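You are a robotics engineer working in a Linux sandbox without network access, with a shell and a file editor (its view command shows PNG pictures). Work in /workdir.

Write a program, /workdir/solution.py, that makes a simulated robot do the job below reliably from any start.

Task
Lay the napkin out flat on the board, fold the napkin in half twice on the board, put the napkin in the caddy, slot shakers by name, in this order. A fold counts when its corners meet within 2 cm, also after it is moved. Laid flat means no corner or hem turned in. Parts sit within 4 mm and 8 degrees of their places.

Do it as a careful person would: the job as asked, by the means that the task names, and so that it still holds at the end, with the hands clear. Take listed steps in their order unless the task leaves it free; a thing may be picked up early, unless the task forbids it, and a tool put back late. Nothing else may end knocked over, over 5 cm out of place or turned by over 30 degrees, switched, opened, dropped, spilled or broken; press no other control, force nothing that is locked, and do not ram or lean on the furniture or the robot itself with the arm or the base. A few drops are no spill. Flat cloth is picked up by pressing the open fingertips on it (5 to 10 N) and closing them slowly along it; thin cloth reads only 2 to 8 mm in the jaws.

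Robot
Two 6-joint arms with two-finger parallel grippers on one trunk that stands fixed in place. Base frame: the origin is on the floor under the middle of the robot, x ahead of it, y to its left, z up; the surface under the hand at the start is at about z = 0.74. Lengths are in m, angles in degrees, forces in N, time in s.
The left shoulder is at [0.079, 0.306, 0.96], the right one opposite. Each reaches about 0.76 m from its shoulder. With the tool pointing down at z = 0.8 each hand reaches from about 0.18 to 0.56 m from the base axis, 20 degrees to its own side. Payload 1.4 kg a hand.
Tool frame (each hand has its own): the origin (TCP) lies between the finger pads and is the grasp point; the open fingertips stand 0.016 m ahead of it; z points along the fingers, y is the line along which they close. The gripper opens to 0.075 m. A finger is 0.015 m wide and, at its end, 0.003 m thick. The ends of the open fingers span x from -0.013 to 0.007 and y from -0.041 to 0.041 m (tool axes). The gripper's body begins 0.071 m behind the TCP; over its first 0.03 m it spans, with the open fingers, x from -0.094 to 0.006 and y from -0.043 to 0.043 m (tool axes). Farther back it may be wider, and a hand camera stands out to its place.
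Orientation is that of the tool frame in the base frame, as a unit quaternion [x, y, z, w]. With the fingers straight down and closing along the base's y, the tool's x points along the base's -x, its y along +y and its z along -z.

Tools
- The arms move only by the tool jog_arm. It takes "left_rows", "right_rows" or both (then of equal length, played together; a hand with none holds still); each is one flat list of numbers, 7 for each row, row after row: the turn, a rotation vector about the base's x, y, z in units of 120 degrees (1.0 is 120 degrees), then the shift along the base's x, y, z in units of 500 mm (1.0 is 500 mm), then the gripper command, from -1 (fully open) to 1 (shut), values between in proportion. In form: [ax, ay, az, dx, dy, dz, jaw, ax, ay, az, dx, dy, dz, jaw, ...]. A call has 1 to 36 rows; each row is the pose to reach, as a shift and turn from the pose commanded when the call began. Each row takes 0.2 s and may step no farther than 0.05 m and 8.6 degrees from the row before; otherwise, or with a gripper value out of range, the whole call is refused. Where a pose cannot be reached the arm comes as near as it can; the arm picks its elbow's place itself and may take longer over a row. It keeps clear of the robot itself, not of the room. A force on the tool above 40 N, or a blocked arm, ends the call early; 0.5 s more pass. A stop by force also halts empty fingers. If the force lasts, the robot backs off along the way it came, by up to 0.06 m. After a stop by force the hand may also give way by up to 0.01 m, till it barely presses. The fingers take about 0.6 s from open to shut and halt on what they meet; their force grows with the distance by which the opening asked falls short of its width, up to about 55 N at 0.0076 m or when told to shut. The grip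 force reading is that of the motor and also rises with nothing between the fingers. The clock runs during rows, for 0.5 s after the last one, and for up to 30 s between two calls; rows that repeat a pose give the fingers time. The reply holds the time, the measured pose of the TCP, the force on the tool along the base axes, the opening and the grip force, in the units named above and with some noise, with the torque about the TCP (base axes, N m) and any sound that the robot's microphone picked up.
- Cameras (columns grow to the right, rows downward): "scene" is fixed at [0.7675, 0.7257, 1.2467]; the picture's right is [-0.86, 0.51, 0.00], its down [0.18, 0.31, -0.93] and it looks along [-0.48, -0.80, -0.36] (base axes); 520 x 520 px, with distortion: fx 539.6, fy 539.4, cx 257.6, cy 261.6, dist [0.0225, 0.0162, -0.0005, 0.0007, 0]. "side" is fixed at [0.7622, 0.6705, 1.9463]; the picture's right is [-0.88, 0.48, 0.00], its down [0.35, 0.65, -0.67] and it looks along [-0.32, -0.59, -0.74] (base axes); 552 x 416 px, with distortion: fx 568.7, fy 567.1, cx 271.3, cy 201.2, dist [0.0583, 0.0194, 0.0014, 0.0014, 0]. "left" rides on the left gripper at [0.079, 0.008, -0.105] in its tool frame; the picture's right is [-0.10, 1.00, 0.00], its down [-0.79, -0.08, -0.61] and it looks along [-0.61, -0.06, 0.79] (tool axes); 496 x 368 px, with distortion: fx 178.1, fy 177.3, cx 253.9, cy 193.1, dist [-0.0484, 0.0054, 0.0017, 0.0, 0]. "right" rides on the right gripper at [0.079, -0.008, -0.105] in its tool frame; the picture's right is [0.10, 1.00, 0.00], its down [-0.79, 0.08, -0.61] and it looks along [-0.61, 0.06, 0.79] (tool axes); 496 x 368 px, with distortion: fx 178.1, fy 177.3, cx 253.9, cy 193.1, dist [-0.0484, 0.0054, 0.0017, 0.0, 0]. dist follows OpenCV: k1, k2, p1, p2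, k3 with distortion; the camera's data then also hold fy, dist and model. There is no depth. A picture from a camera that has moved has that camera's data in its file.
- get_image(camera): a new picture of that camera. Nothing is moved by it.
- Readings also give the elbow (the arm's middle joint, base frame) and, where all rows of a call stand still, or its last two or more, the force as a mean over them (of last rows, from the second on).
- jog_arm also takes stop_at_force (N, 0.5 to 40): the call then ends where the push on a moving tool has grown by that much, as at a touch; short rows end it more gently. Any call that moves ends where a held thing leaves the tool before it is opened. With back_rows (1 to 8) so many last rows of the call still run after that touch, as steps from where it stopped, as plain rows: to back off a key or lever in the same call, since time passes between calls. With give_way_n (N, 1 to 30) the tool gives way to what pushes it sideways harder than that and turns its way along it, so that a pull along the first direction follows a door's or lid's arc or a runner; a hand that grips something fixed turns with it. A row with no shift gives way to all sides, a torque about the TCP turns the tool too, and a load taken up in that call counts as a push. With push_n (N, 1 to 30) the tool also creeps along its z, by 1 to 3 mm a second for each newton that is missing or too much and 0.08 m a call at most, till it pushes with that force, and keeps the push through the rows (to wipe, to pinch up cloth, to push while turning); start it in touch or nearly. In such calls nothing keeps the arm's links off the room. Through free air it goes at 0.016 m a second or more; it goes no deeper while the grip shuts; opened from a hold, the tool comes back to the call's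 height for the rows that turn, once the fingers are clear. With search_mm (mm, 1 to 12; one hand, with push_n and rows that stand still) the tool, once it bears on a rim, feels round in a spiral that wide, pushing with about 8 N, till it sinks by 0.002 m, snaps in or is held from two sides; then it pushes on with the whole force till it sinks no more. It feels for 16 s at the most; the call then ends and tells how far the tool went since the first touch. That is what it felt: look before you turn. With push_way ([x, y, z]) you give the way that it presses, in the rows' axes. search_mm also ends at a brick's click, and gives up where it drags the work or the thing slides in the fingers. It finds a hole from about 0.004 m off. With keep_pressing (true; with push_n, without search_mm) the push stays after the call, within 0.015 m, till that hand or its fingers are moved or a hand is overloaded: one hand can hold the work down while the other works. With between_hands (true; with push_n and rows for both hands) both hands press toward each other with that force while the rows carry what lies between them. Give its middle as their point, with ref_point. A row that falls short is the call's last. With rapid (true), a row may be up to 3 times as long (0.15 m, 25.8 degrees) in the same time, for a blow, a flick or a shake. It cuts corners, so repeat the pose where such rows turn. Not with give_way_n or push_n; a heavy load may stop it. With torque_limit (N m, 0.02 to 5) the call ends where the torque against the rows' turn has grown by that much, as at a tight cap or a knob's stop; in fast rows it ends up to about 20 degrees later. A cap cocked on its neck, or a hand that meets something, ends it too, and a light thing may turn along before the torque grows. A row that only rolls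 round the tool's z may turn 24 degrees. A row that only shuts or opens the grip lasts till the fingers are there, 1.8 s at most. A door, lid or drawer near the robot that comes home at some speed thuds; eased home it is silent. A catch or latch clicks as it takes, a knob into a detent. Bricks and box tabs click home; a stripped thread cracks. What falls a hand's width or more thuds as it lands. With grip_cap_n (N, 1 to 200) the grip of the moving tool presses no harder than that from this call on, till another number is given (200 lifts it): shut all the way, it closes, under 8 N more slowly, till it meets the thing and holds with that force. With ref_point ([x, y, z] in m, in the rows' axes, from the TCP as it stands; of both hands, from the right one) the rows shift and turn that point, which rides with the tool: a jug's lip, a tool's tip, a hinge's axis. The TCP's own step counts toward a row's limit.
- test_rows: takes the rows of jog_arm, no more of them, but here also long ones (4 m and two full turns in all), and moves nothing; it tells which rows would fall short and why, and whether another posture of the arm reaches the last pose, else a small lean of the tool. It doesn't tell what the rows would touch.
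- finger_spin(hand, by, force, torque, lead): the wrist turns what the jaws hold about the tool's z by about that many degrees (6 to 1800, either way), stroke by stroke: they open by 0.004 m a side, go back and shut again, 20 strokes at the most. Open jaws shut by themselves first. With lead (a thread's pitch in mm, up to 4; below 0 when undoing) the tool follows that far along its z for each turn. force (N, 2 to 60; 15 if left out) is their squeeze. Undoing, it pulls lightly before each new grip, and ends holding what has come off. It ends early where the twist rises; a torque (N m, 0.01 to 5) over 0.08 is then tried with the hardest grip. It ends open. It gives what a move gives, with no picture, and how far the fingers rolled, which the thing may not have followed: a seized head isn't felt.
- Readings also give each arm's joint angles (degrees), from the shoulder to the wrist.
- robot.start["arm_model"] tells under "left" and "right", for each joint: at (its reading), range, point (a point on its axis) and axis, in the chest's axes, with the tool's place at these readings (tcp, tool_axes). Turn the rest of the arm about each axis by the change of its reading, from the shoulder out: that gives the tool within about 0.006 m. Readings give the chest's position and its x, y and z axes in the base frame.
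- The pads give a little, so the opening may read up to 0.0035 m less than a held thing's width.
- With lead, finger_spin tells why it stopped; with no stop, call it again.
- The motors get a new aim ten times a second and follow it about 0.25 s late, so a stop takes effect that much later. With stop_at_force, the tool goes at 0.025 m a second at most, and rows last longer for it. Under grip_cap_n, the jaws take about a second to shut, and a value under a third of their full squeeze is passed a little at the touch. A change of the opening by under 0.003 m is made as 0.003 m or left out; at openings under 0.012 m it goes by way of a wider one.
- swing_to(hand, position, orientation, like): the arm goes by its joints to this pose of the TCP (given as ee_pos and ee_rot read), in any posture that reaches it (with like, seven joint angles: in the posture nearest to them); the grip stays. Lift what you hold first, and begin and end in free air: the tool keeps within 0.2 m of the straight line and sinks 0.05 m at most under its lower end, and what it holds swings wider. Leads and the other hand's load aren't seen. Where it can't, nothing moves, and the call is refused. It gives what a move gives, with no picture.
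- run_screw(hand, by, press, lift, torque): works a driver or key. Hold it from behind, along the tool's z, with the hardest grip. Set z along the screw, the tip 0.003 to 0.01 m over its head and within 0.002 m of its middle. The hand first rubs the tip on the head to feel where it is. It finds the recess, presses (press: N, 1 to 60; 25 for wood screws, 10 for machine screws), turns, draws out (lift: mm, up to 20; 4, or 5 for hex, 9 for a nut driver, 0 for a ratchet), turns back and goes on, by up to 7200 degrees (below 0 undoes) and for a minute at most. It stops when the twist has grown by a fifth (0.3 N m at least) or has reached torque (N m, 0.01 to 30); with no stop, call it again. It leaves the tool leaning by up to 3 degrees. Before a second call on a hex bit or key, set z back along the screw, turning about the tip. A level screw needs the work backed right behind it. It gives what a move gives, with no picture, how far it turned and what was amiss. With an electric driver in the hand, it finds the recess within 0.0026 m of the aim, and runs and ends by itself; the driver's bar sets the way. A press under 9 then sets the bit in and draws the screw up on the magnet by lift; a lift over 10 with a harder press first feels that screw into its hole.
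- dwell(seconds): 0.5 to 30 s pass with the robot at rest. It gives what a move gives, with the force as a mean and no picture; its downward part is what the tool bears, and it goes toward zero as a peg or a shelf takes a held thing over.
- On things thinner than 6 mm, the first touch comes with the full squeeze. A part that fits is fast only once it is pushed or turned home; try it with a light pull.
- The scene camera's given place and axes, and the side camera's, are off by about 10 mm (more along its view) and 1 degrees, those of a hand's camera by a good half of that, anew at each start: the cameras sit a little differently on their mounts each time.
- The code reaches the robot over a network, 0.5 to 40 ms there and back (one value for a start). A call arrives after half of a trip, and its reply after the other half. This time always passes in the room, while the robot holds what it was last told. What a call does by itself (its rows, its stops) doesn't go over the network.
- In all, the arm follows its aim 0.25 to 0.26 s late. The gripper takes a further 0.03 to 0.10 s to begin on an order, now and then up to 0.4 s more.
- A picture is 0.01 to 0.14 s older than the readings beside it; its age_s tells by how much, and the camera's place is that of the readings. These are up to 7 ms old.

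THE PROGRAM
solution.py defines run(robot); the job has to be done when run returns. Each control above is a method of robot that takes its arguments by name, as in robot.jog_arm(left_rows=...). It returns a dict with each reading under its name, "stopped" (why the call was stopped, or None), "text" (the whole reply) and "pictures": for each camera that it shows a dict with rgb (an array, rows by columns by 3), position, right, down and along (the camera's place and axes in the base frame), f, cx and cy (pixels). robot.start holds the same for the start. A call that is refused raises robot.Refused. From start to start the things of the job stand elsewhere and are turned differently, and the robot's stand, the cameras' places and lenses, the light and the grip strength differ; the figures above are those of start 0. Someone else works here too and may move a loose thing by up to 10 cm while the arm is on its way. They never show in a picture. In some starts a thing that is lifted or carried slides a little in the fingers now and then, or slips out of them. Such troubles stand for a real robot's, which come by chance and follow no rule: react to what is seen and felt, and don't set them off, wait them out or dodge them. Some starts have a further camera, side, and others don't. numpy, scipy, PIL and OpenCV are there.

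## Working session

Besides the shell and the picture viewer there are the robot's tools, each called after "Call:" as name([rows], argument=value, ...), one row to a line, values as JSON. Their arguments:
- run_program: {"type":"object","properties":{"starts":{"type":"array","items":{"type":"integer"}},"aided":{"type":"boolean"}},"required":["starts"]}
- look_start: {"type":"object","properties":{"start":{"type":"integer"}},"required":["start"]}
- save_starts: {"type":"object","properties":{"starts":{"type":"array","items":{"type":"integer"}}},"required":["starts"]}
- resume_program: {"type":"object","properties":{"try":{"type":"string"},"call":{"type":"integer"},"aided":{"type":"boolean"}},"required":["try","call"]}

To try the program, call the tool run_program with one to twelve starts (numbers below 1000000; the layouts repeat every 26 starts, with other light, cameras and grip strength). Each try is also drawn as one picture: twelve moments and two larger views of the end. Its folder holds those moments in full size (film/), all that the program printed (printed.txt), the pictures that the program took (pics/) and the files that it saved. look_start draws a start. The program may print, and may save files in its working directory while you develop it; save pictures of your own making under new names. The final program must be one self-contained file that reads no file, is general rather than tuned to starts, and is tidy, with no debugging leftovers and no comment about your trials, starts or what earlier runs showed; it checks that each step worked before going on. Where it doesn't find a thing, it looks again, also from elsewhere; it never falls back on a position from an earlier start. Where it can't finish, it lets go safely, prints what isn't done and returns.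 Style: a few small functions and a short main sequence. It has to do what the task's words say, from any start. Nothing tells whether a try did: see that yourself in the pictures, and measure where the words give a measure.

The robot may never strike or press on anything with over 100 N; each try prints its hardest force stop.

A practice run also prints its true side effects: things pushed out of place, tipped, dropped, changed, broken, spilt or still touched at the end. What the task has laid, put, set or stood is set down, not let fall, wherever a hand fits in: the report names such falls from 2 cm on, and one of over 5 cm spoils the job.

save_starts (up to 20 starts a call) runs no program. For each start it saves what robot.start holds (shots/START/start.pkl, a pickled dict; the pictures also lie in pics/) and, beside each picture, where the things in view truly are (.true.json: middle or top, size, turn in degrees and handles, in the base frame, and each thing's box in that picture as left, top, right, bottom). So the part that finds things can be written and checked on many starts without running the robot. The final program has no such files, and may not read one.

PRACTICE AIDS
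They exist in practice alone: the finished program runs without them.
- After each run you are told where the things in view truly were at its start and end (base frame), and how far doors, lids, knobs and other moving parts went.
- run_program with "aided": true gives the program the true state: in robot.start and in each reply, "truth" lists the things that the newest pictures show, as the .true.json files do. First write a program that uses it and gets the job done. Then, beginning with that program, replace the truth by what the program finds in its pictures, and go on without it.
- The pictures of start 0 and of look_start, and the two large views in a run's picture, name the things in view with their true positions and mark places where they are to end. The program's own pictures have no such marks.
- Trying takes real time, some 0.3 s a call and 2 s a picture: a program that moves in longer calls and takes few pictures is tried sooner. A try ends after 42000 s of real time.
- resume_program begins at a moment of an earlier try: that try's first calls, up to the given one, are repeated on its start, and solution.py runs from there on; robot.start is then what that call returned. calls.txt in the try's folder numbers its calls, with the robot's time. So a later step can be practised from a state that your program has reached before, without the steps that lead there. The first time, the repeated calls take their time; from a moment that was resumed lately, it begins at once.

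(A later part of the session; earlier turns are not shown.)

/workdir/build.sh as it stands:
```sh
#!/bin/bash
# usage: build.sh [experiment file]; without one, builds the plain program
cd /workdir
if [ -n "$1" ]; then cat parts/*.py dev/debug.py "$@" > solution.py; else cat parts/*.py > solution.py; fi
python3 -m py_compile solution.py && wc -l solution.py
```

View /workdir/tmp/m.png

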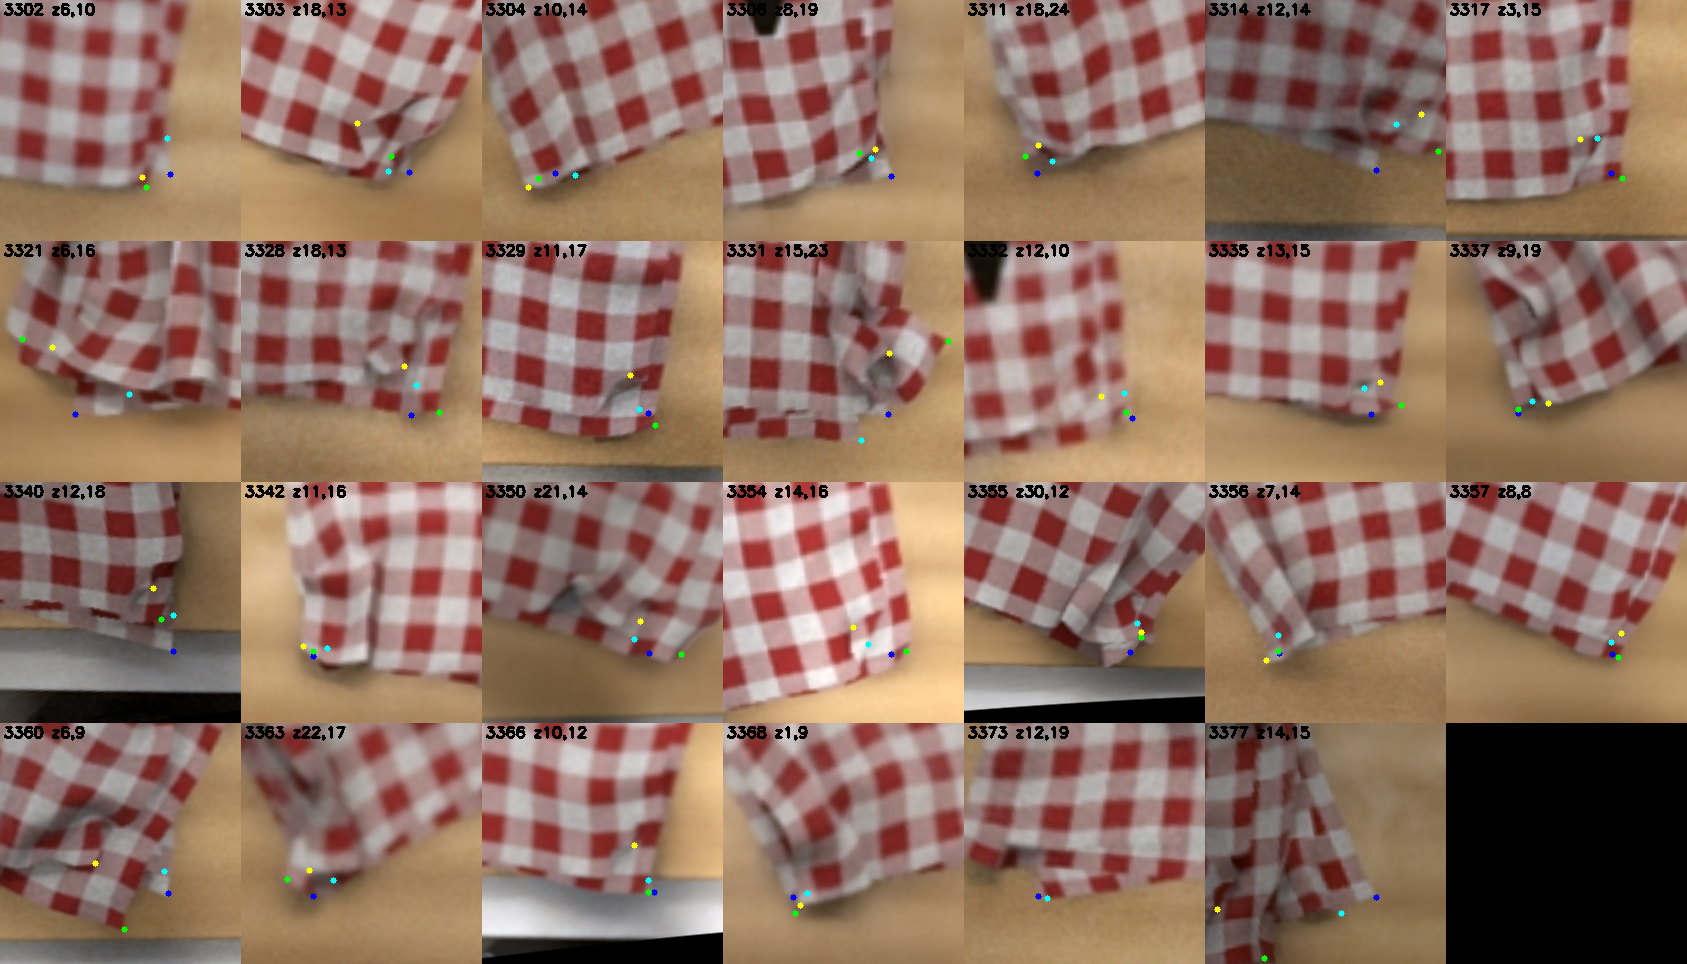

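```bash
cd /workdir; ls; wc -l parts/*; cat devbuild.sh
```

```text
__pycache__
build.sh
dev
devbuild.sh
exp
last.sh
parts
parts_old111
parts_old115
parts_old117
parts_old119
parts_old120
parts_old121
parts_old122
parts_old123
parts_old124
pics
runs
shots
show.py
solution.py
start0
tmp
  146 parts/10_geometry.py
  205 parts/20_view.py
   96 parts/30_world.py
  266 parts/40_rig.py
  136 parts/50_napkin_sight.py
  191 parts/60_cloth.py
  378 parts/62_folds.py
  199 parts/70_shaker_sight.py
  268 parts/80_shakers.py
   27 parts/90_main.py
 1912 total
#!/bin/bash
cd /workdir; python3 tmp/strip.py tmp/plain.py
python3 - <<'P'
s=open('/workdir/tmp/plain.py').read()
open('/workdir/tmp/fallback.py','w').write('\nPLAIN = %r\n_aided = run\ndef run(robot):\n    if robot.start.get("truth"): return _aided(robot)\n    space = {"__name__": "plain"}; exec(PLAIN, space); space["run"](robot)\n'%s)
P
./build.sh exp/base.py exp/wrap.py "$@" tmp/fallback.py
```

```bash
cd /workdir; cat parts/62_folds*
```

```text
# ---------------------------------------------------------------- folding

HEM_X = 0.255                                      # a hem nearer to the robot than this is hard to pinch
# The way of the held hem, ahead and up from where it is to end: the cloth hangs free, then its lower half is laid down.
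HANGING = np.array([-0.09, 0, 0.335])
LANDING = np.array([[-0.065, 0, 0.3], [0.005, 0, 0.255], [0.07, 0, 0.195], [0.145, 0, 0.125]])
TURNED_BACK = np.array([0.1, 0, 0.1])
LOWERING = np.array([[0.07, 0, 0.082], [0.038, 0, 0.058]])
LAYING = np.array([[0.015, 0, 0.03], [0, 0, 0.012]])
PIN_LEAN = np.radians(5)                           # of a hand that smooths a corner out, onto its inner finger
PIN_REACH = 0.455                                  # how far from its base it can lean like that
# Where the fingertips end, from the middle of the lower hem, by the side toward which the second fold goes.
HEM_AIMS = {-1: np.array([[0.025, 0.14, 0], [0.001, -0.148, 0]]), 1: np.array([[0.02, 0.144, 0], [0.005, -0.148, 0]])}
STRIP, SQUARE = (NAPKIN_SIDE / 2, NAPKIN_SIDE), (NAPKIN_SIDE / 2, NAPKIN_SIDE / 2)
TRAIL = 0.137                                      # a sliding cloth swings round a point this far behind the fingertips
SWUNG = -65                                        # where the closed corner is to point, for the way to the caddy
FLIP_HEIGHT = 0.115
FLIP_SPAN = 0.138                                  # between the fingertips that hold an end of the doubled napkin
PIN_AIM = (0.014, -0.014)                          # where the near fingertips come down, from the corner below them
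FLIP_REACH = 0.66                                  # how far from its base a leaning hand can still hold a corner


def push_away(rig, napkin):
    """Slides the flat napkin till both hands have room at its near hem, clear of the shakers; returns it as it lies."""
    for _ in range(3):
        short = HEM_X - napkin.corners[1:3, 0].min()
        if short < 0.01:
            break
        step = np.array([short + 0.01, board_top(rig)[1, 3] + 0.142 - napkin.corners[1, 1], 0])
        start = onto_board(rig, napkin.side_middle(3) - 0.07 * AHEAD, short + 0.03)
        stroke(rig, start, start + step)
        napkin = see_napkin(rig)
    return napkin


def hem_frame(left, right):
    """The frame at the middle of a near hem, from its corners."""
    return pose((left + right) / 2, yawed(heading_of(left - right) - 90))


def grips_at(rig, frame, tips):
    """The hands as they are turned now, in the axes of this frame, with their fingertips at these points of it."""
    turns = {hand: frame[:3, :3].T @ rig.tool(hand)[:3, :3] for hand in tips}
    return {hand: pose(tips[hand] - R @ TIP, R) for hand, R in turns.items()}


def paths_through(stations):
    """The hands' paths through stations, each a frame and the two hands' poses in it."""
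    return {hand: [frame @ grips[hand] for frame, grips in stations] for hand in HANDS}


def move_hem(rig, stations, speed, taut=None):
    if rig.go(paths_through(stations), speed, taut) or not holds_cloth(rig, HANDS):
        raise Unfinished("the napkin was lost while it was being folded")


def lower_half(rig, hands):
    """That part of the held napkin which lies on the board."""
    below = napkin_on_board(rig, [rig.look(hand) for hand in hands])
    if below is None:
        raise Unfinished("the lower half of the napkin is not to be seen")
    return below


def lower_hem(rig):
    below = lower_half(rig, HANDS)
    return hem_frame(below.farthest(direction(135)), below.farthest(direction(-135)))


def drape(rig, grips, side):
    """Lets the held napkin hang and lays its lower half well on the board; returns the frame of that half's hem."""
    middle = board_top(rig)[:3, 3]
    wished = at_height([max(middle[0] - 0.145, 0.325), middle[1] + 0.009 * side - 0.005], BOARD_Z)
    corner = wished + 0.143 * LEFT
    wished -= np.clip(rig.distance("left", corner) - PIN_REACH, 0, 0.033) * direction(rig.bearing("left", corner))
    place, way_up = wished + [0.02, 0.012, 0], []
    for _ in range(3):
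        move_hem(rig, [(pose(place + step), grips) for step in (*way_up, HANGING, *LANDING, TURNED_BACK)], 0.1, LEFT)
        hem = lower_hem(rig)
        astray = hem[:3, 3] - wished
        log("astray", mm(astray))
        if abs(astray[1]) < 0.025 and hem[0, 3] > middle[0] - 0.175:
            break
        place, way_up = place - astray * [0.4, 0.8, 0], [np.array([0.08, 0, 0.17]), np.array([0.01, 0, 0.26])]
    return hem


def lay_hem(rig, hem, grips, pinches):
    """Lays the held hem on the one below. The left hand smooths its corner out and pins it while the right draws the hem straight."""
    grips = {**grips, "left": leaned(grips["left"], 1.2 * PIN_LEAN * np.cross(direction(135), UP))}
    stretch = np.linalg.norm(apply(grips["left"], TIP) - apply(grips["right"], TIP)) - np.linalg.norm(rig.tip("left") - rig.tip("right")); log("slack1", round(stretch * 1000))
    eased = {hand: shifted(T, -side_of(hand) * max(stretch, 0) / 2 * LEFT) for hand, T in grips.items()}
    move_hem(rig, [(hem @ pose(step), eased) for step in LOWERING], 0.06, LEFT)
    hem = lower_hem(rig)
    move_hem(rig, [(hem @ pose(step), eased) for step in LAYING], 0.06)
    rig.settle({hand: hem @ pose(LAYING[-1]) @ T for hand, T in eased.items()}, 0.002, tries=1); probe("placed")
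    smooth_down(rig, {"left": pinches["left"]})
    corner = lower_half(rig, ["right"]).farthest(hem[:3, :3] @ direction(-135))
    moved = np.clip(apply(np.linalg.inv(hem), corner)[1] + 0.157, -0.01, 0.002); log("moved", mm(apply(np.linalg.inv(hem), corner)))
    rig.settle({"right": hem @ pose(LAYING[-1] + moved * LEFT) @ grips["right"]}, 0.003, tries=1); probe("straight")


def first_fold(rig, napkin, side, depth):
    """Lifts the flat napkin by its near corners and lays it down doubled; returns whether it stayed in the hands."""
    left, right = napkin.corners[1:3]
    hem = hem_frame(left, right)
    # The weave gives differently at the two corners: the left is pushed in along its diagonal, the right pleated.
    pinches = {"left": hem_pinch(left, hem[:3, :3] @ direction(135), depth, 45, 0),
               "right": pleat(right, hem[:3, :3] @ direction(45), 45, 0.012, 0.045)}
    try:
        if not pick_up(rig, pinches):
            return False
        left_tip, right_tip = HEM_AIMS[side]
        grips = grips_at(rig, hem, {"left": left_tip + (depth - 0.027) * direction(-45), "right": right_tip})
        move_hem(rig, [(hem @ pose([0.04, 0, 0.17]), grips)], 0.1)
        lay_hem(rig, drape(rig, grips, side), grips, pinches)
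    except Unfinished as trouble:
        log("TROUBLE", trouble); probe("lost")
        return False
    finally:
        let_go(rig, pinches)
    return True


def fold_once(rig, side):
    """Lays the napkin flat and folds it in half, open toward the robot; returns it as it lies."""
    for depth in (0.027, 0.027, 0.029, 0.031, 0.027, 0.034):
        if first_fold(rig, push_away(rig, lay_flat(rig)), side, depth):
            TAG[0] = "strip"
            strip = see_napkin(rig, STRIP); result(rig, "strip")
            if strip.misfit(*STRIP) < 2:
                return strip
    raise Unfinished("the napkin is not folded in half")


class Flip:
    """Turning one end of the doubled napkin over onto the other like a page; `side` is 1 to the left, -1 to the right."""

    def __init__(self, rig, strip, side):
        self.rig, self.side, self.pinches, self.lifted_from = rig, side, {}, {}
        self.near, self.far = HANDS[::self.side]
        self.corners = strip.corners[[1, 0] if self.side < 0 else [2, 3]]
        self.yaw = hem_frame(strip.corners[:2].mean(0), strip.corners[2:].mean(0))[:3, :3]

    def step(self, ahead, along, up):
        return np.array([ahead, self.side * along, up])

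    def near_grip(self, turned, lean, toward=25):
        """The near hand about its fingertips; it turns so that the held corner ends up pointing outward."""
        upright = tool_pose(np.zeros(3), self.side * (90 * turned - 45))
        return leaned(upright, np.radians(lean) * np.cross(direction(-self.side * toward), UP))

    def move(self, steps, far_tip, speed, taut=None):
        """Takes the held end through steps of (frame, share of the near hand's turn, of the far one's)."""
        for lean in (32, 39, 46):
            stations = [(frame, {self.near: self.near_grip(near_turned, lean),
                                 self.far: tool_pose(far_tip, self.side * (45 - 75 * far_turned))})
                        for frame, near_turned, far_turned in steps]
            if self.rig.have_room(paths_through(stations), taut):
                break
            log("no room at", lean)
        move_hem(self.rig, stations, speed, taut)

    def take_open_corner(self, depth):
        """Pinches the open corner and lifts it a little; returns whether both layers came along."""
        rig, hand, outward = self.rig, self.near, self.yaw @ unit(self.step(-1, -1, 0))
        self.pinches[hand] = hem_pinch(self.corners[0], outward, depth, -45 * self.side, 0.002)
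        if not pick_up(rig, self.pinches, 0.012):
            return False
        low, spot = rig.tool(hand), at_height(rig.tip(hand), BOARD_Z); probe("heldA")
        raised = {hand: shifted(low, spot + 0.05 * UP - 0.03 * outward - rig.tip(hand))}
        rig.go(raised, 0.08); TAG[0] = "peek"
        rig.settle(raised, 0.01, tries=2)
        seen = napkin_on_board(rig, [rig.look(hand)])
        both = seen is not None and (seen.farthest(outward) - spot) @ outward < -0.006; both = peeked(rig, hand, seen, spot, outward, both)
        rig.go({hand: pose(spot + 0.012 * UP, self.yaw) @ self.near_grip(0, 32) if both else low}, 0.1)
        return both and holds_cloth(rig, [hand])

    def make_room(self, target):
        """Leans the near hand away till the far one has room for this pose."""
        rig = self.rig
        for lean in (39, 46):
            if not rig.have_room(rig.ways({self.far: target})):
                rig.go({self.near: pose(at_height(rig.tip(self.near), BOARD_Z + 0.016), self.yaw) @ self.near_grip(0, lean)}, 0.1); log("made room", lean)

    def take_closed_corner(self):
        """Takes the other corner of that end; returns whether it is held."""
        rig, hand, outward = self.rig, self.far, self.yaw @ unit(self.step(1, -1, 0))
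        for depth in (0.027, 0.031, 0.035):
            target = hem_pinch(self.corners[1], outward, depth, 45 * self.side).pose(rig, hand)
            self.make_room(shifted(target, -0.006 * AHEAD))
            rig.travel({hand: shifted(target, 0.07 * UP)})
            seen = napkin_on_board(rig, [rig.look(hand)])
            if seen and np.linalg.norm(seen.farthest(outward) - self.corners[1]) < 0.045:
                self.corners[1] = seen.farthest(outward)
            pinch = {hand: hem_pinch(self.corners[1], outward, depth, 45 * self.side, 0.002)}
            if pick_up(rig, pinch, 0.012):
                self.pinches.update(pinch)
                return True
            let_go(rig, pinch)
        return False

    def pull(self, start):
        """How far the cloth has to be drawn back for the far hand to reach the end of the flip."""
        def fits(pull):
            fold = apply(start, pull + self.step(-0.055, 0.07, 0))
            return not pull.any() or fold[0] > 0.255 and all_on_board(self.rig, [fold], 0.005)

        def overreach(pull):
            end = apply(start, pull + self.step(FLIP_SPAN, 0.215, 0))
            return max(self.rig.distance(self.far, end) - FLIP_REACH, 0) + 0.1 * np.linalg.norm(pull)

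        pulls = (self.step(-x, -y, 0) for x in np.arange(0, 0.061, 0.01) for y in np.arange(0, 0.121, 0.01))
        return min(filter(fits, pulls), key=overreach)

    def lift(self):
        """Lifts the held end, with the hem between the hands taut, till it has just tipped toward the other end."""
        self.lifted_from = {hand: self.rig.tool(hand) for hand in HANDS}
        start = pose(at_height(self.rig.tip(self.near), BOARD_Z), self.yaw)
        lead, pull = self.side * apply(np.linalg.inv(start), self.rig.tip(self.far))[1], self.pull(start); log("span", mm(apply(np.linalg.inv(start), self.rig.tip(self.far))), "pull", mm(pull))
        steps = [(0.035 * UP, 0, 0), (0.075 * UP, 0.45, 0), (pull + FLIP_HEIGHT * UP, 1, 0), (pull + self.step(0, 0.06, FLIP_HEIGHT), 1, 0.3)]
        self.move([(start @ pose(step), *turned) for step, *turned in steps],
                  self.step(FLIP_SPAN, np.clip(lead - 0.012, -0.03, 0), 0.005), 0.1)

    def lay_back(self):
        """Takes the end back to where it was lifted from, which straightens the doubled napkin again."""
        steps = (self.step(0, 0.03, 0.08), self.step(0, -0.015, 0.005))
        if self.lifted_from:
            self.rig.go({hand: [shifted(T, step) for step in steps] for hand, T in self.lifted_from.items()}, 0.1)

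    def lower_end(self):
        """The frame at the open corner of the end that lies on the board."""
        below = lower_half(self.rig, [self.near])
        corner, closed = (below.farthest(self.yaw @ self.step(x, 1, 0)) for x in (-1, 1))
        hem = below.outline[np.abs(np.linalg.norm(below.outline - corner, axis=1) - 0.06) < 0.04]
        hem = hem[np.abs((hem - corner) @ unit(closed - corner)) < 0.02]
        yaws = [heading_of(closed - corner)] + ([heading_of(fit_line(hem)) + 90] if len(hem) > 30 else []); log("end yaws", np.round(wrap(np.array(yaws), 180)))
        return pose(corner, yawed(np.clip(np.mean(wrap(np.array(yaws), 180)), -20, 20)))

    def aim(self, end, short, height):
        """The frame of the near fingertips, this short of their place over the lower end and this high."""
        return end @ pose(self.step(PIN_AIM[0] - 0.005, PIN_AIM[1] + 0.003 - short, height))

    def seen_again(self, end):
        """The frame of the lower end, moved to where its corner is now."""
        corner = lower_half(self.rig, [self.near]).farthest(end[:3, :3] @ self.step(-1, 1, 0)); log("lower", mm(end[:3, 3] - board_top(self.rig)[:3, 3]), mm(corner - end[:3, 3]))
        return pose(corner, end[:3, :3]) if np.linalg.norm(corner - end[:3, 3]) < 0.04 else end

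    def lay_over(self):
        """Carries the held end over to the other one; returns the frame of that."""
        end, far_tip = self.lower_end(), FLIP_SPAN * AHEAD
        steps = ((0.1, FLIP_HEIGHT, 0.7), (0.07, 0.097, 1), (0.04, 0.065, 1))
        self.move([(self.aim(end, short, height), 1, turned) for short, height, turned in steps], far_tip, 0.1, end[:3, 0]); probe("mid")
        end = self.seen_again(end)
        self.move([(self.aim(end, *step), 1, 1) for step in ((0.015, 0.04), (0, 0.022))], far_tip, 0.07, end[:3, 0]); probe("low")
        return end

    def free_closed_corner(self):
        """The far hand brushes its corner out and leaves."""
        rig, hand = self.rig, self.far
        rig.grip({hand: 0.03}, rows=4)
        height = BOARD_Z + 0.015 * (1 + abs(rig.tool(hand)[2, 1]))
        rig.go({hand: shifted(rig.tool(hand), self.step(0.01, 0.02, height - rig.tip(hand)[2]))}, 0.08)
        for ahead in (0, 0.03):
            if not rig.go({hand: [shifted(rig.tool(hand), self.step(*step)) for step in ((ahead, 0, 0.045), (ahead + 0.02, -0.13, 0.11))]}):
                break

    def set_open_corner(self, end):
        """The near hand pins its corner on the one below and smooths it out."""
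        rig, hand, end = self.rig, self.near, self.seen_again(end); probe("freeE")
        pinch = hem_pinch(end[:3, 3], end[:3, :3] @ unit(self.step(-1, 1, 0)), 0.027, 45 * self.side, -0.039 * PIN_LEAN)
        T = pinch.pose(rig, hand)
        down = rig.eased(hand, shifted(T, apply(end, self.step(*PIN_AIM, 0.016)) - apply(T, TIP)))
        rig.go({hand: down}, 0.05)
        rig.settle({hand: down}, tries=2); probe("downA"); snap2("downA", hand)
        smooth_down(rig, {hand: pinch})


def second_fold(rig, strip, side, depth):
    """Folds the doubled napkin over; returns whether it stayed in the hands."""
    flip = Flip(rig, strip, side)
    if not all_on_board(rig, flip.corners, 0.015):
        step = max((onto_board(rig, corner, 0.032) - corner for corner in flip.corners), key=np.linalg.norm)
        start = strip.middle + unit(step) * [0.045, 0.09, 0]
        stroke(rig, start, start + step); log("slid", mm(step))
        return False
    try:
        if not flip.take_open_corner(depth) or not flip.take_closed_corner():
            return False
        probe("heldE")
        flip.lift(); probe("top2"); snap2("top2", flip.near)
        end = flip.lay_over()
        flip.free_closed_corner()
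        flip.set_open_corner(end)
    except Unfinished as trouble:
        log("TROUBLE", trouble); probe("lost")
        flip.lay_back()
        return False
    finally:
        let_go(rig, flip.pinches)
    return True


def fold_again(rig, strip, side):
    """Folds the doubled napkin in half once more; returns it as it lies."""
    for depth in (0.029, 0.033, 0.03, 0.036, 0.033, 0.04):
        shape = SQUARE if second_fold(rig, strip, side, depth) else STRIP; TAG[0] = "square" if shape == SQUARE else "again"
        strip = see_napkin(rig, shape); result(rig, TAG[0])
        if strip.misfit(*SQUARE) < 1.5:
            return strip
        if strip.misfit(*STRIP) > 2:
            break
    raise Unfinished("the napkin is not folded twice")


# ---------------------------------------------------------------- putting the napkin away

def in_compartment(rig, points, margin):
    local = apply(np.linalg.inv(compartment(rig)), points)
    return (np.abs(local[..., :2]) < COMPARTMENT_SIZE / 2 - margin).all()


def swing_round(rig, napkin, closed):
    """Slides the folded napkin by its closed corner away from the caddy's rim and round; returns where that corner went."""
    start = napkin.farthest(direction(closed)) - 0.028 * direction(closed)
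    pivot = start - TRAIL * direction(closed)
    end = pivot + TRAIL * direction(SWUNG)
    pivot = pivot + max((onto_board(rig, end, 0.06) - end)[1], 0) * (LEFT + 0.5 * AHEAD)
    arc = [onto_board(rig, pivot + TRAIL * direction(heading), 0.03) for heading in np.linspace(closed, SWUNG, 8)]
    return stroke(rig, start, arc, turning=SWUNG - closed)


def draw_into_caddy(rig, napkin, closed):
    """Takes the folded napkin by its closed corner and draws it low over the rim into the caddy."""
    inside, outward = compartment(rig), direction(closed)
    corner = napkin.farthest(outward)
    hand = min(HANDS, key=lambda hand: max(rig.distance(hand, corner), rig.distance(hand, inside[:3, 3])))
    pinches = {hand: hem_pinch(corner, outward, 0.04, 0, 0.002)}
    try:
        if pick_up(rig, pinches, 0.022):
            probe("heldC")
            tip = rig.tip(hand)
            way = direction(heading_of(inside[:3, 3] - tip))
            end, R = inside[:3, 3] + 0.083 * way, yawed(wrap(heading_of(way) - closed)) @ rig.tool(hand)[:3, :3]
            path = [at_height(tip + share * (end - tip), z) for share, z in ((0.15, 0.795), (0.8, 0.795), (1, 0.762))]
            rig.go({hand: [pose(point - R @ TIP, R) for point in path]}, 0.07); probe("carried")
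            rig.grip({hand: 0.026}, rows=4)
    finally:
        let_go(rig, pinches)


def put_in_caddy(rig, napkin, side):
    """Brings the folded napkin into the caddy with its closed corner ahead, which keeps its layers together."""
    closed = napkin.yaw - 45 * side
    for _ in range(7):
        closed += wrap(napkin.yaw + 45 - closed, 90); log("closed", round(closed), "truly", closed_truly(rig))
        corner = napkin.farthest(direction(closed))
        spot, inside = corner - 0.028 * direction(closed), at_height(compartment(rig)[:3, 3], BOARD_Z)
        if in_compartment(rig, spot, 0.02) or in_compartment(rig, napkin.middle, 0.03):
            start = napkin.middle if in_compartment(rig, napkin.middle, 0.03) else spot
            stroke(rig, start, inside + 0.9 * (start - napkin.middle))
        elif closed > -28:
            end = swing_round(rig, napkin, closed); TAG[0] = "swivelled"
            napkin = see_napkin(rig); result(rig, "swivelled")
            closed = heading_of(end - napkin.middle)
            continue
        elif not all_on_board(rig, [corner], 0.016):
            stroke(rig, napkin.middle, napkin.middle + onto_board(rig, corner, 0.03) - corner)
            napkin = see_napkin(rig)
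            continue
        else:
            draw_into_caddy(rig, napkin, closed)
        napkin = see_napkin_at_caddy(rig); result(rig, "caddy")
        if in_compartment(rig, napkin.outline, -0.012):
            return
    raise Unfinished("the napkin is not in the caddy")
```

```bash
cd /workdir; cat parts/60_cloth.py parts/50_napkin_sight.py
```

```text
# ---------------------------------------------------------------- handling the napkin

SLIDE = ([0, 13, 27, 45], [0, 0.003, 0.015, 0.02])  # tilts, and how far fingers that are pressed down at them slide ahead
SOFT_CORNER = np.array([0, 0.012, 0, 0])           # the weave lets the near left corner tuck under most easily


def pressing(newtons):
    return {"push_n": newtons, "push_way": [0, 0, -1]}


class Pinch:
    """Two places for the open fingertips; `share` is how much of the way between them the first finger goes."""

    def __init__(self, first, second, facing, share=0.5):
        self.middle, self.across = (first + second) / 2, unit((second - first) * [1, 1, 0])
        self.bite, self.slope = np.linalg.norm(second - first), np.arcsin(unit(second - first)[2])
        self.heading = facing + wrap(heading_of(self.across) + 90 - facing, 180)
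        self.drift = (share - 0.5) * self.across

    def pose(self, rig, hand):
        """The most upright pose for this pinch that the arm reaches and that keeps the fingers' broad roots above the shakers."""
        roots = self.middle + 0.09 * direction(self.heading)
        least = 9 if roots[1] > board_top(rig)[1, 3] + BOARD_SIZE[1] / 2 else 0
        poses = [leaned(tool_pose(self.middle - np.interp(tilt, *SLIDE) * direction(self.heading), self.heading, tilt),
                        self.slope * np.cross(self.across, UP)) for tilt in range(least, 48, 3)]
        return next((T for T in poses if rig.reaches(hand, T) and rig.reaches(hand, shifted(T, 0.04 * UP))),
                    rig.eased(hand, poses[0]))

    def rows(self, openings):
        """Rows in which the jaws go through these openings while the fingers keep to their shares."""
        return [(np.r_[self.drift * (openings[0] - opening), 0, 0, 0], opening) for opening in openings[1:]]


def hem_pinch(hem, outward, depth, facing, slope=0.004):
    """One finger holds the cloth down; the other, on the bare board, pushes all layers of the hem up to it."""
    return Pinch(hem - depth * outward + slope * UP, hem + 0.012 * outward, facing, share=0)


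def pleat(corner, inward, facing, inset, bite):
    """Both fingers, on the bare board beside a corner, push its two hems together."""
    middle, across = corner + inset * inward, np.cross(inward, UP)
    return Pinch(middle - bite / 2 * across, middle + bite / 2 * across, facing)


def level(rig, hands, rows=10):
    """Presses the open fingertips down and rocks each hand toward its finger that bears nothing yet."""
    rig.grip({hand: rig.openings[hand] for hand in hands}, rows=rows, **pressing(9))
    axes = {hand: rig.read_pose(hand)[:3, 0] for hand in hands}
    gains, before = np.ones(len(axes)), 0
    for _ in range(7):
        torques = np.array([axis @ rig.reading[hand + "_torque"] for hand, axis in axes.items()])
        rocked(rig, axes)
        if np.abs(torques).max() < 0.05:
            break
        gains, before = np.where(torques * before < 0, 0.6, 1) * gains, torques
        rocks = gains * np.clip(0.11 * torques, -0.022, 0.022)
        rig.jog({hand: [(np.r_[0, 0, 0, rock * axes[hand]], rig.openings[hand])] * 2 for hand, rock in zip(axes, rocks)}, **pressing(9))


def pick_up(rig, pinches, height=0.024):
    """Presses the fingertips on the cloth and closes them; returns whether every hand holds some."""
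    board = board_top(rig)
    poses = {hand: pinch.pose(rig, hand) for hand, pinch in pinches.items()}
    rig.openings.update({hand: pinch.bite for hand, pinch in pinches.items()})
    if rig.travel({hand: shifted(T, 0.05 * UP) for hand, T in poses.items()}):
        return False
    views = [rig.look(hand) for hand in pinches]
    above = {hand: shifted(board_top(rig) @ np.linalg.inv(board) @ T, 0.013 * UP) for hand, T in poses.items()}
    if rig.go(above, 0.1):
        return False
    rig.settle(above)
    level(rig, pinches)
    steps = np.r_[np.linspace(1, 0, int(max(pinch.bite for pinch in pinches.values()) / 0.0042) + 1), 0, 0, 0]
    if rig.jog({hand: pinch.rows(pinch.bite * steps) for hand, pinch in pinches.items()}, **pressing(7)):
        rig.grip(dict.fromkeys(pinches, 0.0), rows=3)
    rig.jog({hand: [(np.r_[0.01 * k * UP, 0, 0, 0], 0.0) for k in (1, 2)] for hand in pinches})
    rig.rise(pinches, BOARD_Z + height, 0.05)
    rig.busy |= set(pinches)
    return holds_cloth(rig, pinches)


def holds_cloth(rig, hands):
    return all(0.0006 < rig.gap(hand) < 0.0075 for hand in hands)


def smooth_down(rig, pinches):
    """Presses the held cloth on what lies below and opens the jaws the way they closed, which smooths it out."""
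    rig.grip(dict.fromkeys(pinches, 0.0), rows=8, **pressing(4)); probe("pinned")
    rig.jog({hand: pinch.rows(np.r_[0, np.linspace(0.013, pinch.bite, 8), pinch.bite]) for hand, pinch in pinches.items()}, **pressing(4)); probe("smoothed")


def let_go(rig, pinches, height=CLEAR_Z):
    """Brings what the hands still hold down to the board, opens the jaws the way they closed and lifts them away."""
    high = [hand for hand in pinches if holds_cloth(rig, [hand]) and rig.tip(hand)[2] > BOARD_Z + 0.045]
    if high:
        rig.go({hand: shifted(rig.tool(hand), onto_board(rig, rig.tip(hand), 0.03) + 0.012 * UP - rig.tip(hand)) for hand in high}, 0.1)
    shut = {hand: pinch for hand, pinch in pinches.items() if rig.openings[hand] == 0}
    if shut:
        rig.jog({hand: pinch.rows(np.r_[0, np.linspace(0.013, pinch.bite, 5), pinch.bite]) for hand, pinch in shut.items()})
    rig.rise(pinches, height, 0.1)
    rig.busy -= set(pinches)


def onto_board(rig, point, margin):
    """The nearest point of the board's top that keeps this margin to its edges."""
    board, play = board_top(rig), BOARD_SIZE[:2] / 2 - margin
    return apply(board, [*np.clip(apply(np.linalg.inv(board), at_height(point, BOARD_Z))[:2], -play, play), 0])


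def all_on_board(rig, points, margin):
    return all(np.linalg.norm(onto_board(rig, point, margin) - point) < 1e-4 for point in points)


def place_on_board(rig, size, wished):
    """The frame of the place nearest to `wished` where a cloth of this size lies well on the board."""
    return pose(onto_board(rig, wished, np.divide(size, 2) + 0.016), board_top(rig)[:3, :3])


def stroke(rig, start, *legs, turning=0):
    """Presses the shut fingertips on the cloth and slides it along legs of one or more points; returns where they ended."""
    points = np.vstack([start, *legs])
    hand = min(HANDS, key=lambda hand: max(rig.distance(hand, point) for point in points))
    far = max(points, key=lambda point: rig.distance(hand, point))
    heading = 0 if rig.distance(hand, far) < 0.58 else rig.bearing(hand, far) - 90 * side_of(hand)
    if turning:
        heading = rig.bearing(hand, points.mean(0)) - turning / 2
    above = {hand: shifted(rig.eased(hand, tool_pose(far + 0.015 * UP, heading)), start - far)}
    rig.openings[hand] = 0.0
    if not rig.travel(above):
        rig.settle(above, 0.002)
        rig.grip({hand: 0.0}, rows=8, **pressing(5))
        for leg in map(np.atleast_2d, legs):
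            rolls = np.radians(np.linspace(0, -turning, len(leg) + 1)[1:])
            path = [shifted(rig.tool(hand), (point - rig.tip(hand)) * [1, 1, 0]) @ pose(0, turn(roll * UP)) for point, roll in zip(leg, rolls)]
            if rig.go({hand: path}, 0.06, **pressing(3)) or \
                    rig.go({hand: shifted(rig.tool(hand), (leg[-1] - rig.tip(hand)) * [0.7, 0.7, 0])}, 0.06, **pressing(3)):
                break
    end = rig.tip(hand)
    rig.rise([hand], BOARD_Z + 0.03, 0.08)
    return end


def lies_flat(rig, napkin):
    return napkin.is_flat() and all_on_board(rig, napkin.corners, 0.006)


def draw_corners_out(rig, napkin):
    """Draws each corner that needs it to its place on the board, the farthest first; returns the napkin as it then lies."""
    waiting = np.ones(4)
    for _ in range(4):
        place = place_on_board(rig, NAPKIN_SIDE + 0.01, (0.42, board_top(rig)[1, 3] - 0.005))
        local = apply(np.linalg.inv(place), napkin.corners) * CORNER_SIGNS
        astray = [0.01 * (not all_on_board(rig, [corner], 0.006)) for corner in napkin.corners]
        missing = waiting * (np.linalg.norm(np.maximum(NAPKIN_SIDE / 2 - local[:, :2], 0), axis=1) + astray)
        k = missing.argmax()
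        if missing[k] < (0.03 if lies_flat(rig, napkin) else 0.009):
            break
        start = onto_board(rig, napkin.corners[k] + 0.016 * napkin.inward(k), 0.008)
        stroke(rig, start, apply(place, CORNER_SIGNS[k] * (NAPKIN_SIDE / 2 - 0.01)))
        napkin, waiting[k] = see_napkin(rig), 0
    return napkin


def unroll_corner(rig, napkin, k, tries):
    """Slides a corner out over the board's edge, if there is room, and inward, so that what is tucked under there rolls out."""
    hems = [napkin.corners[(k + step) % 4] - napkin.corners[k] for step in (1, -1)]
    hems = [board_top(rig)[:3, :3] @ direction(90 * round(heading_of(hem) / 90)) for hem in hems]
    ways = []
    for inward, along, shortfall in zip(hems, hems[::-1], napkin.shortfalls()[[k, k - 1]]):
        start = napkin.corners[k] + 0.052 * inward + 0.035 * along
        edge = onto_board(rig, start - 0.3 * inward, 0.009)
        room = inward[1] < 0.5 and edge[0] > 0.2 and rig.distance(rig.nearer(edge), edge) < 0.57
        ways.append((room + shortfall, (start, edge, edge + 0.1 * inward) if room else (start, start + 0.09 * inward)))
    ways.sort(key=lambda way: -way[0]); log("unroll", k, tries, mm(napkin.shortfalls()), mm(ways[tries % 3 == 2][1]))
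    stroke(rig, *ways[tries % 3 == 2][1])


def lay_flat(rig):
    """Spreads the napkin by its corners till it lies flat; returns it as it lies."""
    napkin, unrolled = see_napkin(rig), [0] * 4
    for attempt in range(10):
        napkin = draw_corners_out(rig, napkin)
        if lies_flat(rig, napkin):
            return napkin
        k = np.argmax(napkin.flaws() + SOFT_CORNER - 0.005 * np.array(unrolled))
        if attempt > 2 or napkin.area > 0.8 and not napkin.is_flat() and napkin.angles()[k] > 96:
            unroll_corner(rig, napkin, k, unrolled[k])
            napkin, unrolled[k] = see_napkin(rig), unrolled[k] + 1
    raise Unfinished("the napkin does not lie flat")


# ---------------------------------------------------------------- seeing the napkin

HEM_PLAY = np.array([0.024, 0.016, 0.024, 0.024])  # how much waves may shorten the sides; the near one rolls in most easily


def disc(radius):
    return cv2.getStructuringElement(cv2.MORPH_ELLIPSE, (2 * radius + 1,) * 2)


def reshape_mask(mask, operation, radius):
    return cv2.morphologyEx(mask.astype(np.uint8), operation, disc(radius)) > 0


def fit_line(points):
    """The direction of the line through these points and a point on it, as four numbers."""
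    return cv2.fitLine(points[:, :2].astype(np.float32), cv2.DIST_L2, 0, 0.01, 0.01).ravel()


def cloth_on_board(rgb, on_board):
    """The share of cloth at each cell of a picture, by how much of the wood's yellow is missing."""
    red, yellow = tones(rgb)[1:]
    checks = reshape_mask(is_check(rgb) | on_board & (red > 0.2 + 1.5 * np.abs(yellow)), cv2.MORPH_OPEN, 2)
    near = reshape_mask(checks, cv2.MORPH_DILATE, 28)
    yellow = (rgb[..., 1] - rgb[..., 2]) / (rgb[..., 0] + 4)
    if not checks.any() or not (on_board & ~near).any():
        return np.zeros(checks.shape)
    wood, cloth = np.median(yellow[on_board & ~near]), np.median(yellow[checks])
    share = np.clip((wood - yellow) / (wood - cloth), 0, 1)
    return np.where(on_board, share * near, reshape_mask(checks, cv2.MORPH_CLOSE, 14))


class Napkin:
    """The outline of the napkin, in steps of a millimetre, and its four corners, anticlockwise from the far left."""

    def __init__(self, mask, grid, z):
        contours = cv2.findContours(mask.astype(np.uint8), cv2.RETR_EXTERNAL, cv2.CHAIN_APPROX_NONE)[0]
        contour = max(contours, key=cv2.contourArea)
        self.area = cv2.contourArea(contour) * grid.step ** 2 / NAPKIN_SIDE ** 2
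        points = ndimage.gaussian_filter1d(grid.place(contour[:, 0, ::-1]), 2, axis=0, mode="wrap")
        run = np.r_[0, np.cumsum(np.linalg.norm(np.diff(points, axis=0), axis=1))]
        marks = np.arange(0, run[-1], 0.001)
        self.outline = np.c_[np.interp(marks, run, points[:, 0]), np.interp(marks, run, points[:, 1]), np.full(len(marks), z)]
        self.middle = at_height(grid.place(np.argwhere(mask).mean(0)), z)
        self.yaw = wrap(-cv2.minAreaRect(contour)[2], 90)
        self.axis = heading_of(np.linalg.eigh(np.cov(np.argwhere(mask).T))[1][:, 1])
        self.marks = [np.argmax(self.outline @ direction(self.yaw + angle)) for angle in (45, 135, -135, -45)]
        self.corners = self.outline[self.marks]

    def farthest(self, way):
        return self.outline[np.argmax(self.outline @ way)]

    def stretch(self, start, stop):
        return self.outline[np.arange(start, stop) % len(self.outline)]

    def inward(self, k):
        """The way from a corner into the cloth."""
        return unit(self.stretch(self.marks[k] - 50, self.marks[k] + 50).mean(0) - self.corners[k])

    def side_middle(self, k):
        middle = (self.corners[k] + self.corners[(k + 1) % 4]) / 2
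        return self.outline[np.linalg.norm(self.outline - middle, axis=1).argmin()]

    def sides(self):
        """The lengths of the left, near, right and far side."""
        return np.linalg.norm(np.roll(self.corners, -1, 0) - self.corners, axis=1)

    def angles(self):
        """The angle between the hems at each corner; one that is turned in is blunt."""
        hems = [[unit(self.outline[(mark + step) % len(self.outline)] - self.outline[mark]) for step in (-35, 35)] for mark in self.marks]
        return np.degrees(np.arccos([before @ after for before, after in hems]))

    def shortfalls(self):
        return np.maximum(NAPKIN_SIDE - self.sides(), 0)

    def flaws(self):
        """How much cloth seems to be missing at each corner."""
        return self.shortfalls() + np.roll(self.shortfalls(), 1) + 0.002 * np.maximum(self.angles() - 100, 0)

    def misfit(self, length, width):
        """How unlike a rectangle of this length along x and this width the outline is; under 1 is a good likeness."""
        return max(np.abs(self.sides() - np.tile([length, width], 2)).max() / 0.04,
                   abs(self.area - length * width / NAPKIN_SIDE ** 2) / 0.06)

    def is_flat(self):
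        """Whether no corner or hem is turned in."""
        return self.area > 0.92 and (self.shortfalls() < HEM_PLAY).all() and self.angles().max() < 108


def napkin_on_board(rig, views):
    board = board_top(rig)
    grid = Grid(board[:3, 3], BOARD_SIZE + 0.2, 0.001)
    on_board = (np.abs((grid.xy - board[:2, 3]) @ board[:2, :2]) < BOARD_SIZE[:2] / 2 - 0.005).all(-1)
    total, weights = np.zeros(grid.shape), np.full(grid.shape, 1e-9)
    for view in views:
        rgb, seen = grid.picture(view, BOARD_Z + 0.002)
        weight = seen / (((grid.xy - view.place[:2]) ** 2).sum(-1) + (view.place[2] - BOARD_Z) ** 2) ** 2
        total += weight * cloth_on_board(rgb * seen[..., None], on_board & seen)
        weights += weight
    mask = reshape_mask(total / weights > 0.55, cv2.MORPH_OPEN, 3)
    return Napkin(mask, grid, BOARD_Z) if mask.sum() > 8000 else None


def see_napkin(rig, shape=None):
    """Looks at the near and the far half of the board, with the other hand too if that shows no napkin of this shape."""
    rig.world.loosen()
    board, seen = board_top(rig), []
    hand = rig.nearer(board[:3, 3])
    for hand in (hand, other(hand)):
        rig.openings[hand] = 0.0
        napkin = napkin_on_board(rig, [rig.look_at(hand, apply(board, x * AHEAD), 0.96, 0) for x in (-0.085, 0.09)])
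        if napkin and (shape is None or napkin.misfit(*shape) < 1):
            return napkin
        seen += [napkin] if napkin else []
    if not seen:
        raise Unfinished("the napkin is not to be seen on the board")
    return min(seen, key=lambda napkin: napkin.misfit(*shape))


def see_napkin_at_caddy(rig):
    """Finds the folded napkin by its red squares, in the caddy or on the way there."""
    rig.world.loosen()
    middle = compartment(rig)[:3, 3]
    grid, checks = Grid(middle + 0.2 * LEFT, (0.5, 0.8), 0.001), False
    hand = rig.nearer(middle)
    rig.openings[hand] = 0.0
    for y in (0, 0.25):
        rgb, seen = grid.picture(rig.look_at(hand, middle + y * LEFT, 0.97, 0), BOARD_Z)
        local = apply(np.linalg.inv(compartment(rig)), np.dstack([grid.xy, np.zeros(grid.shape)]))
        labels = (local[..., 0] > COMPARTMENT_SIZE[0] / 2 - 0.005) & (np.abs(local[..., 1]) < CADDY_SIZE[1] / 2)
        checks = checks | reshape_mask(is_check(rgb) & seen & ~labels, cv2.MORPH_OPEN, 3)
        mask = reshape_mask(checks, cv2.MORPH_CLOSE, 16)
        if mask.sum() > 14000:
            return Napkin(mask, grid, BOARD_Z)
    raise Unfinished("the folded napkin is not to be seen")
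```

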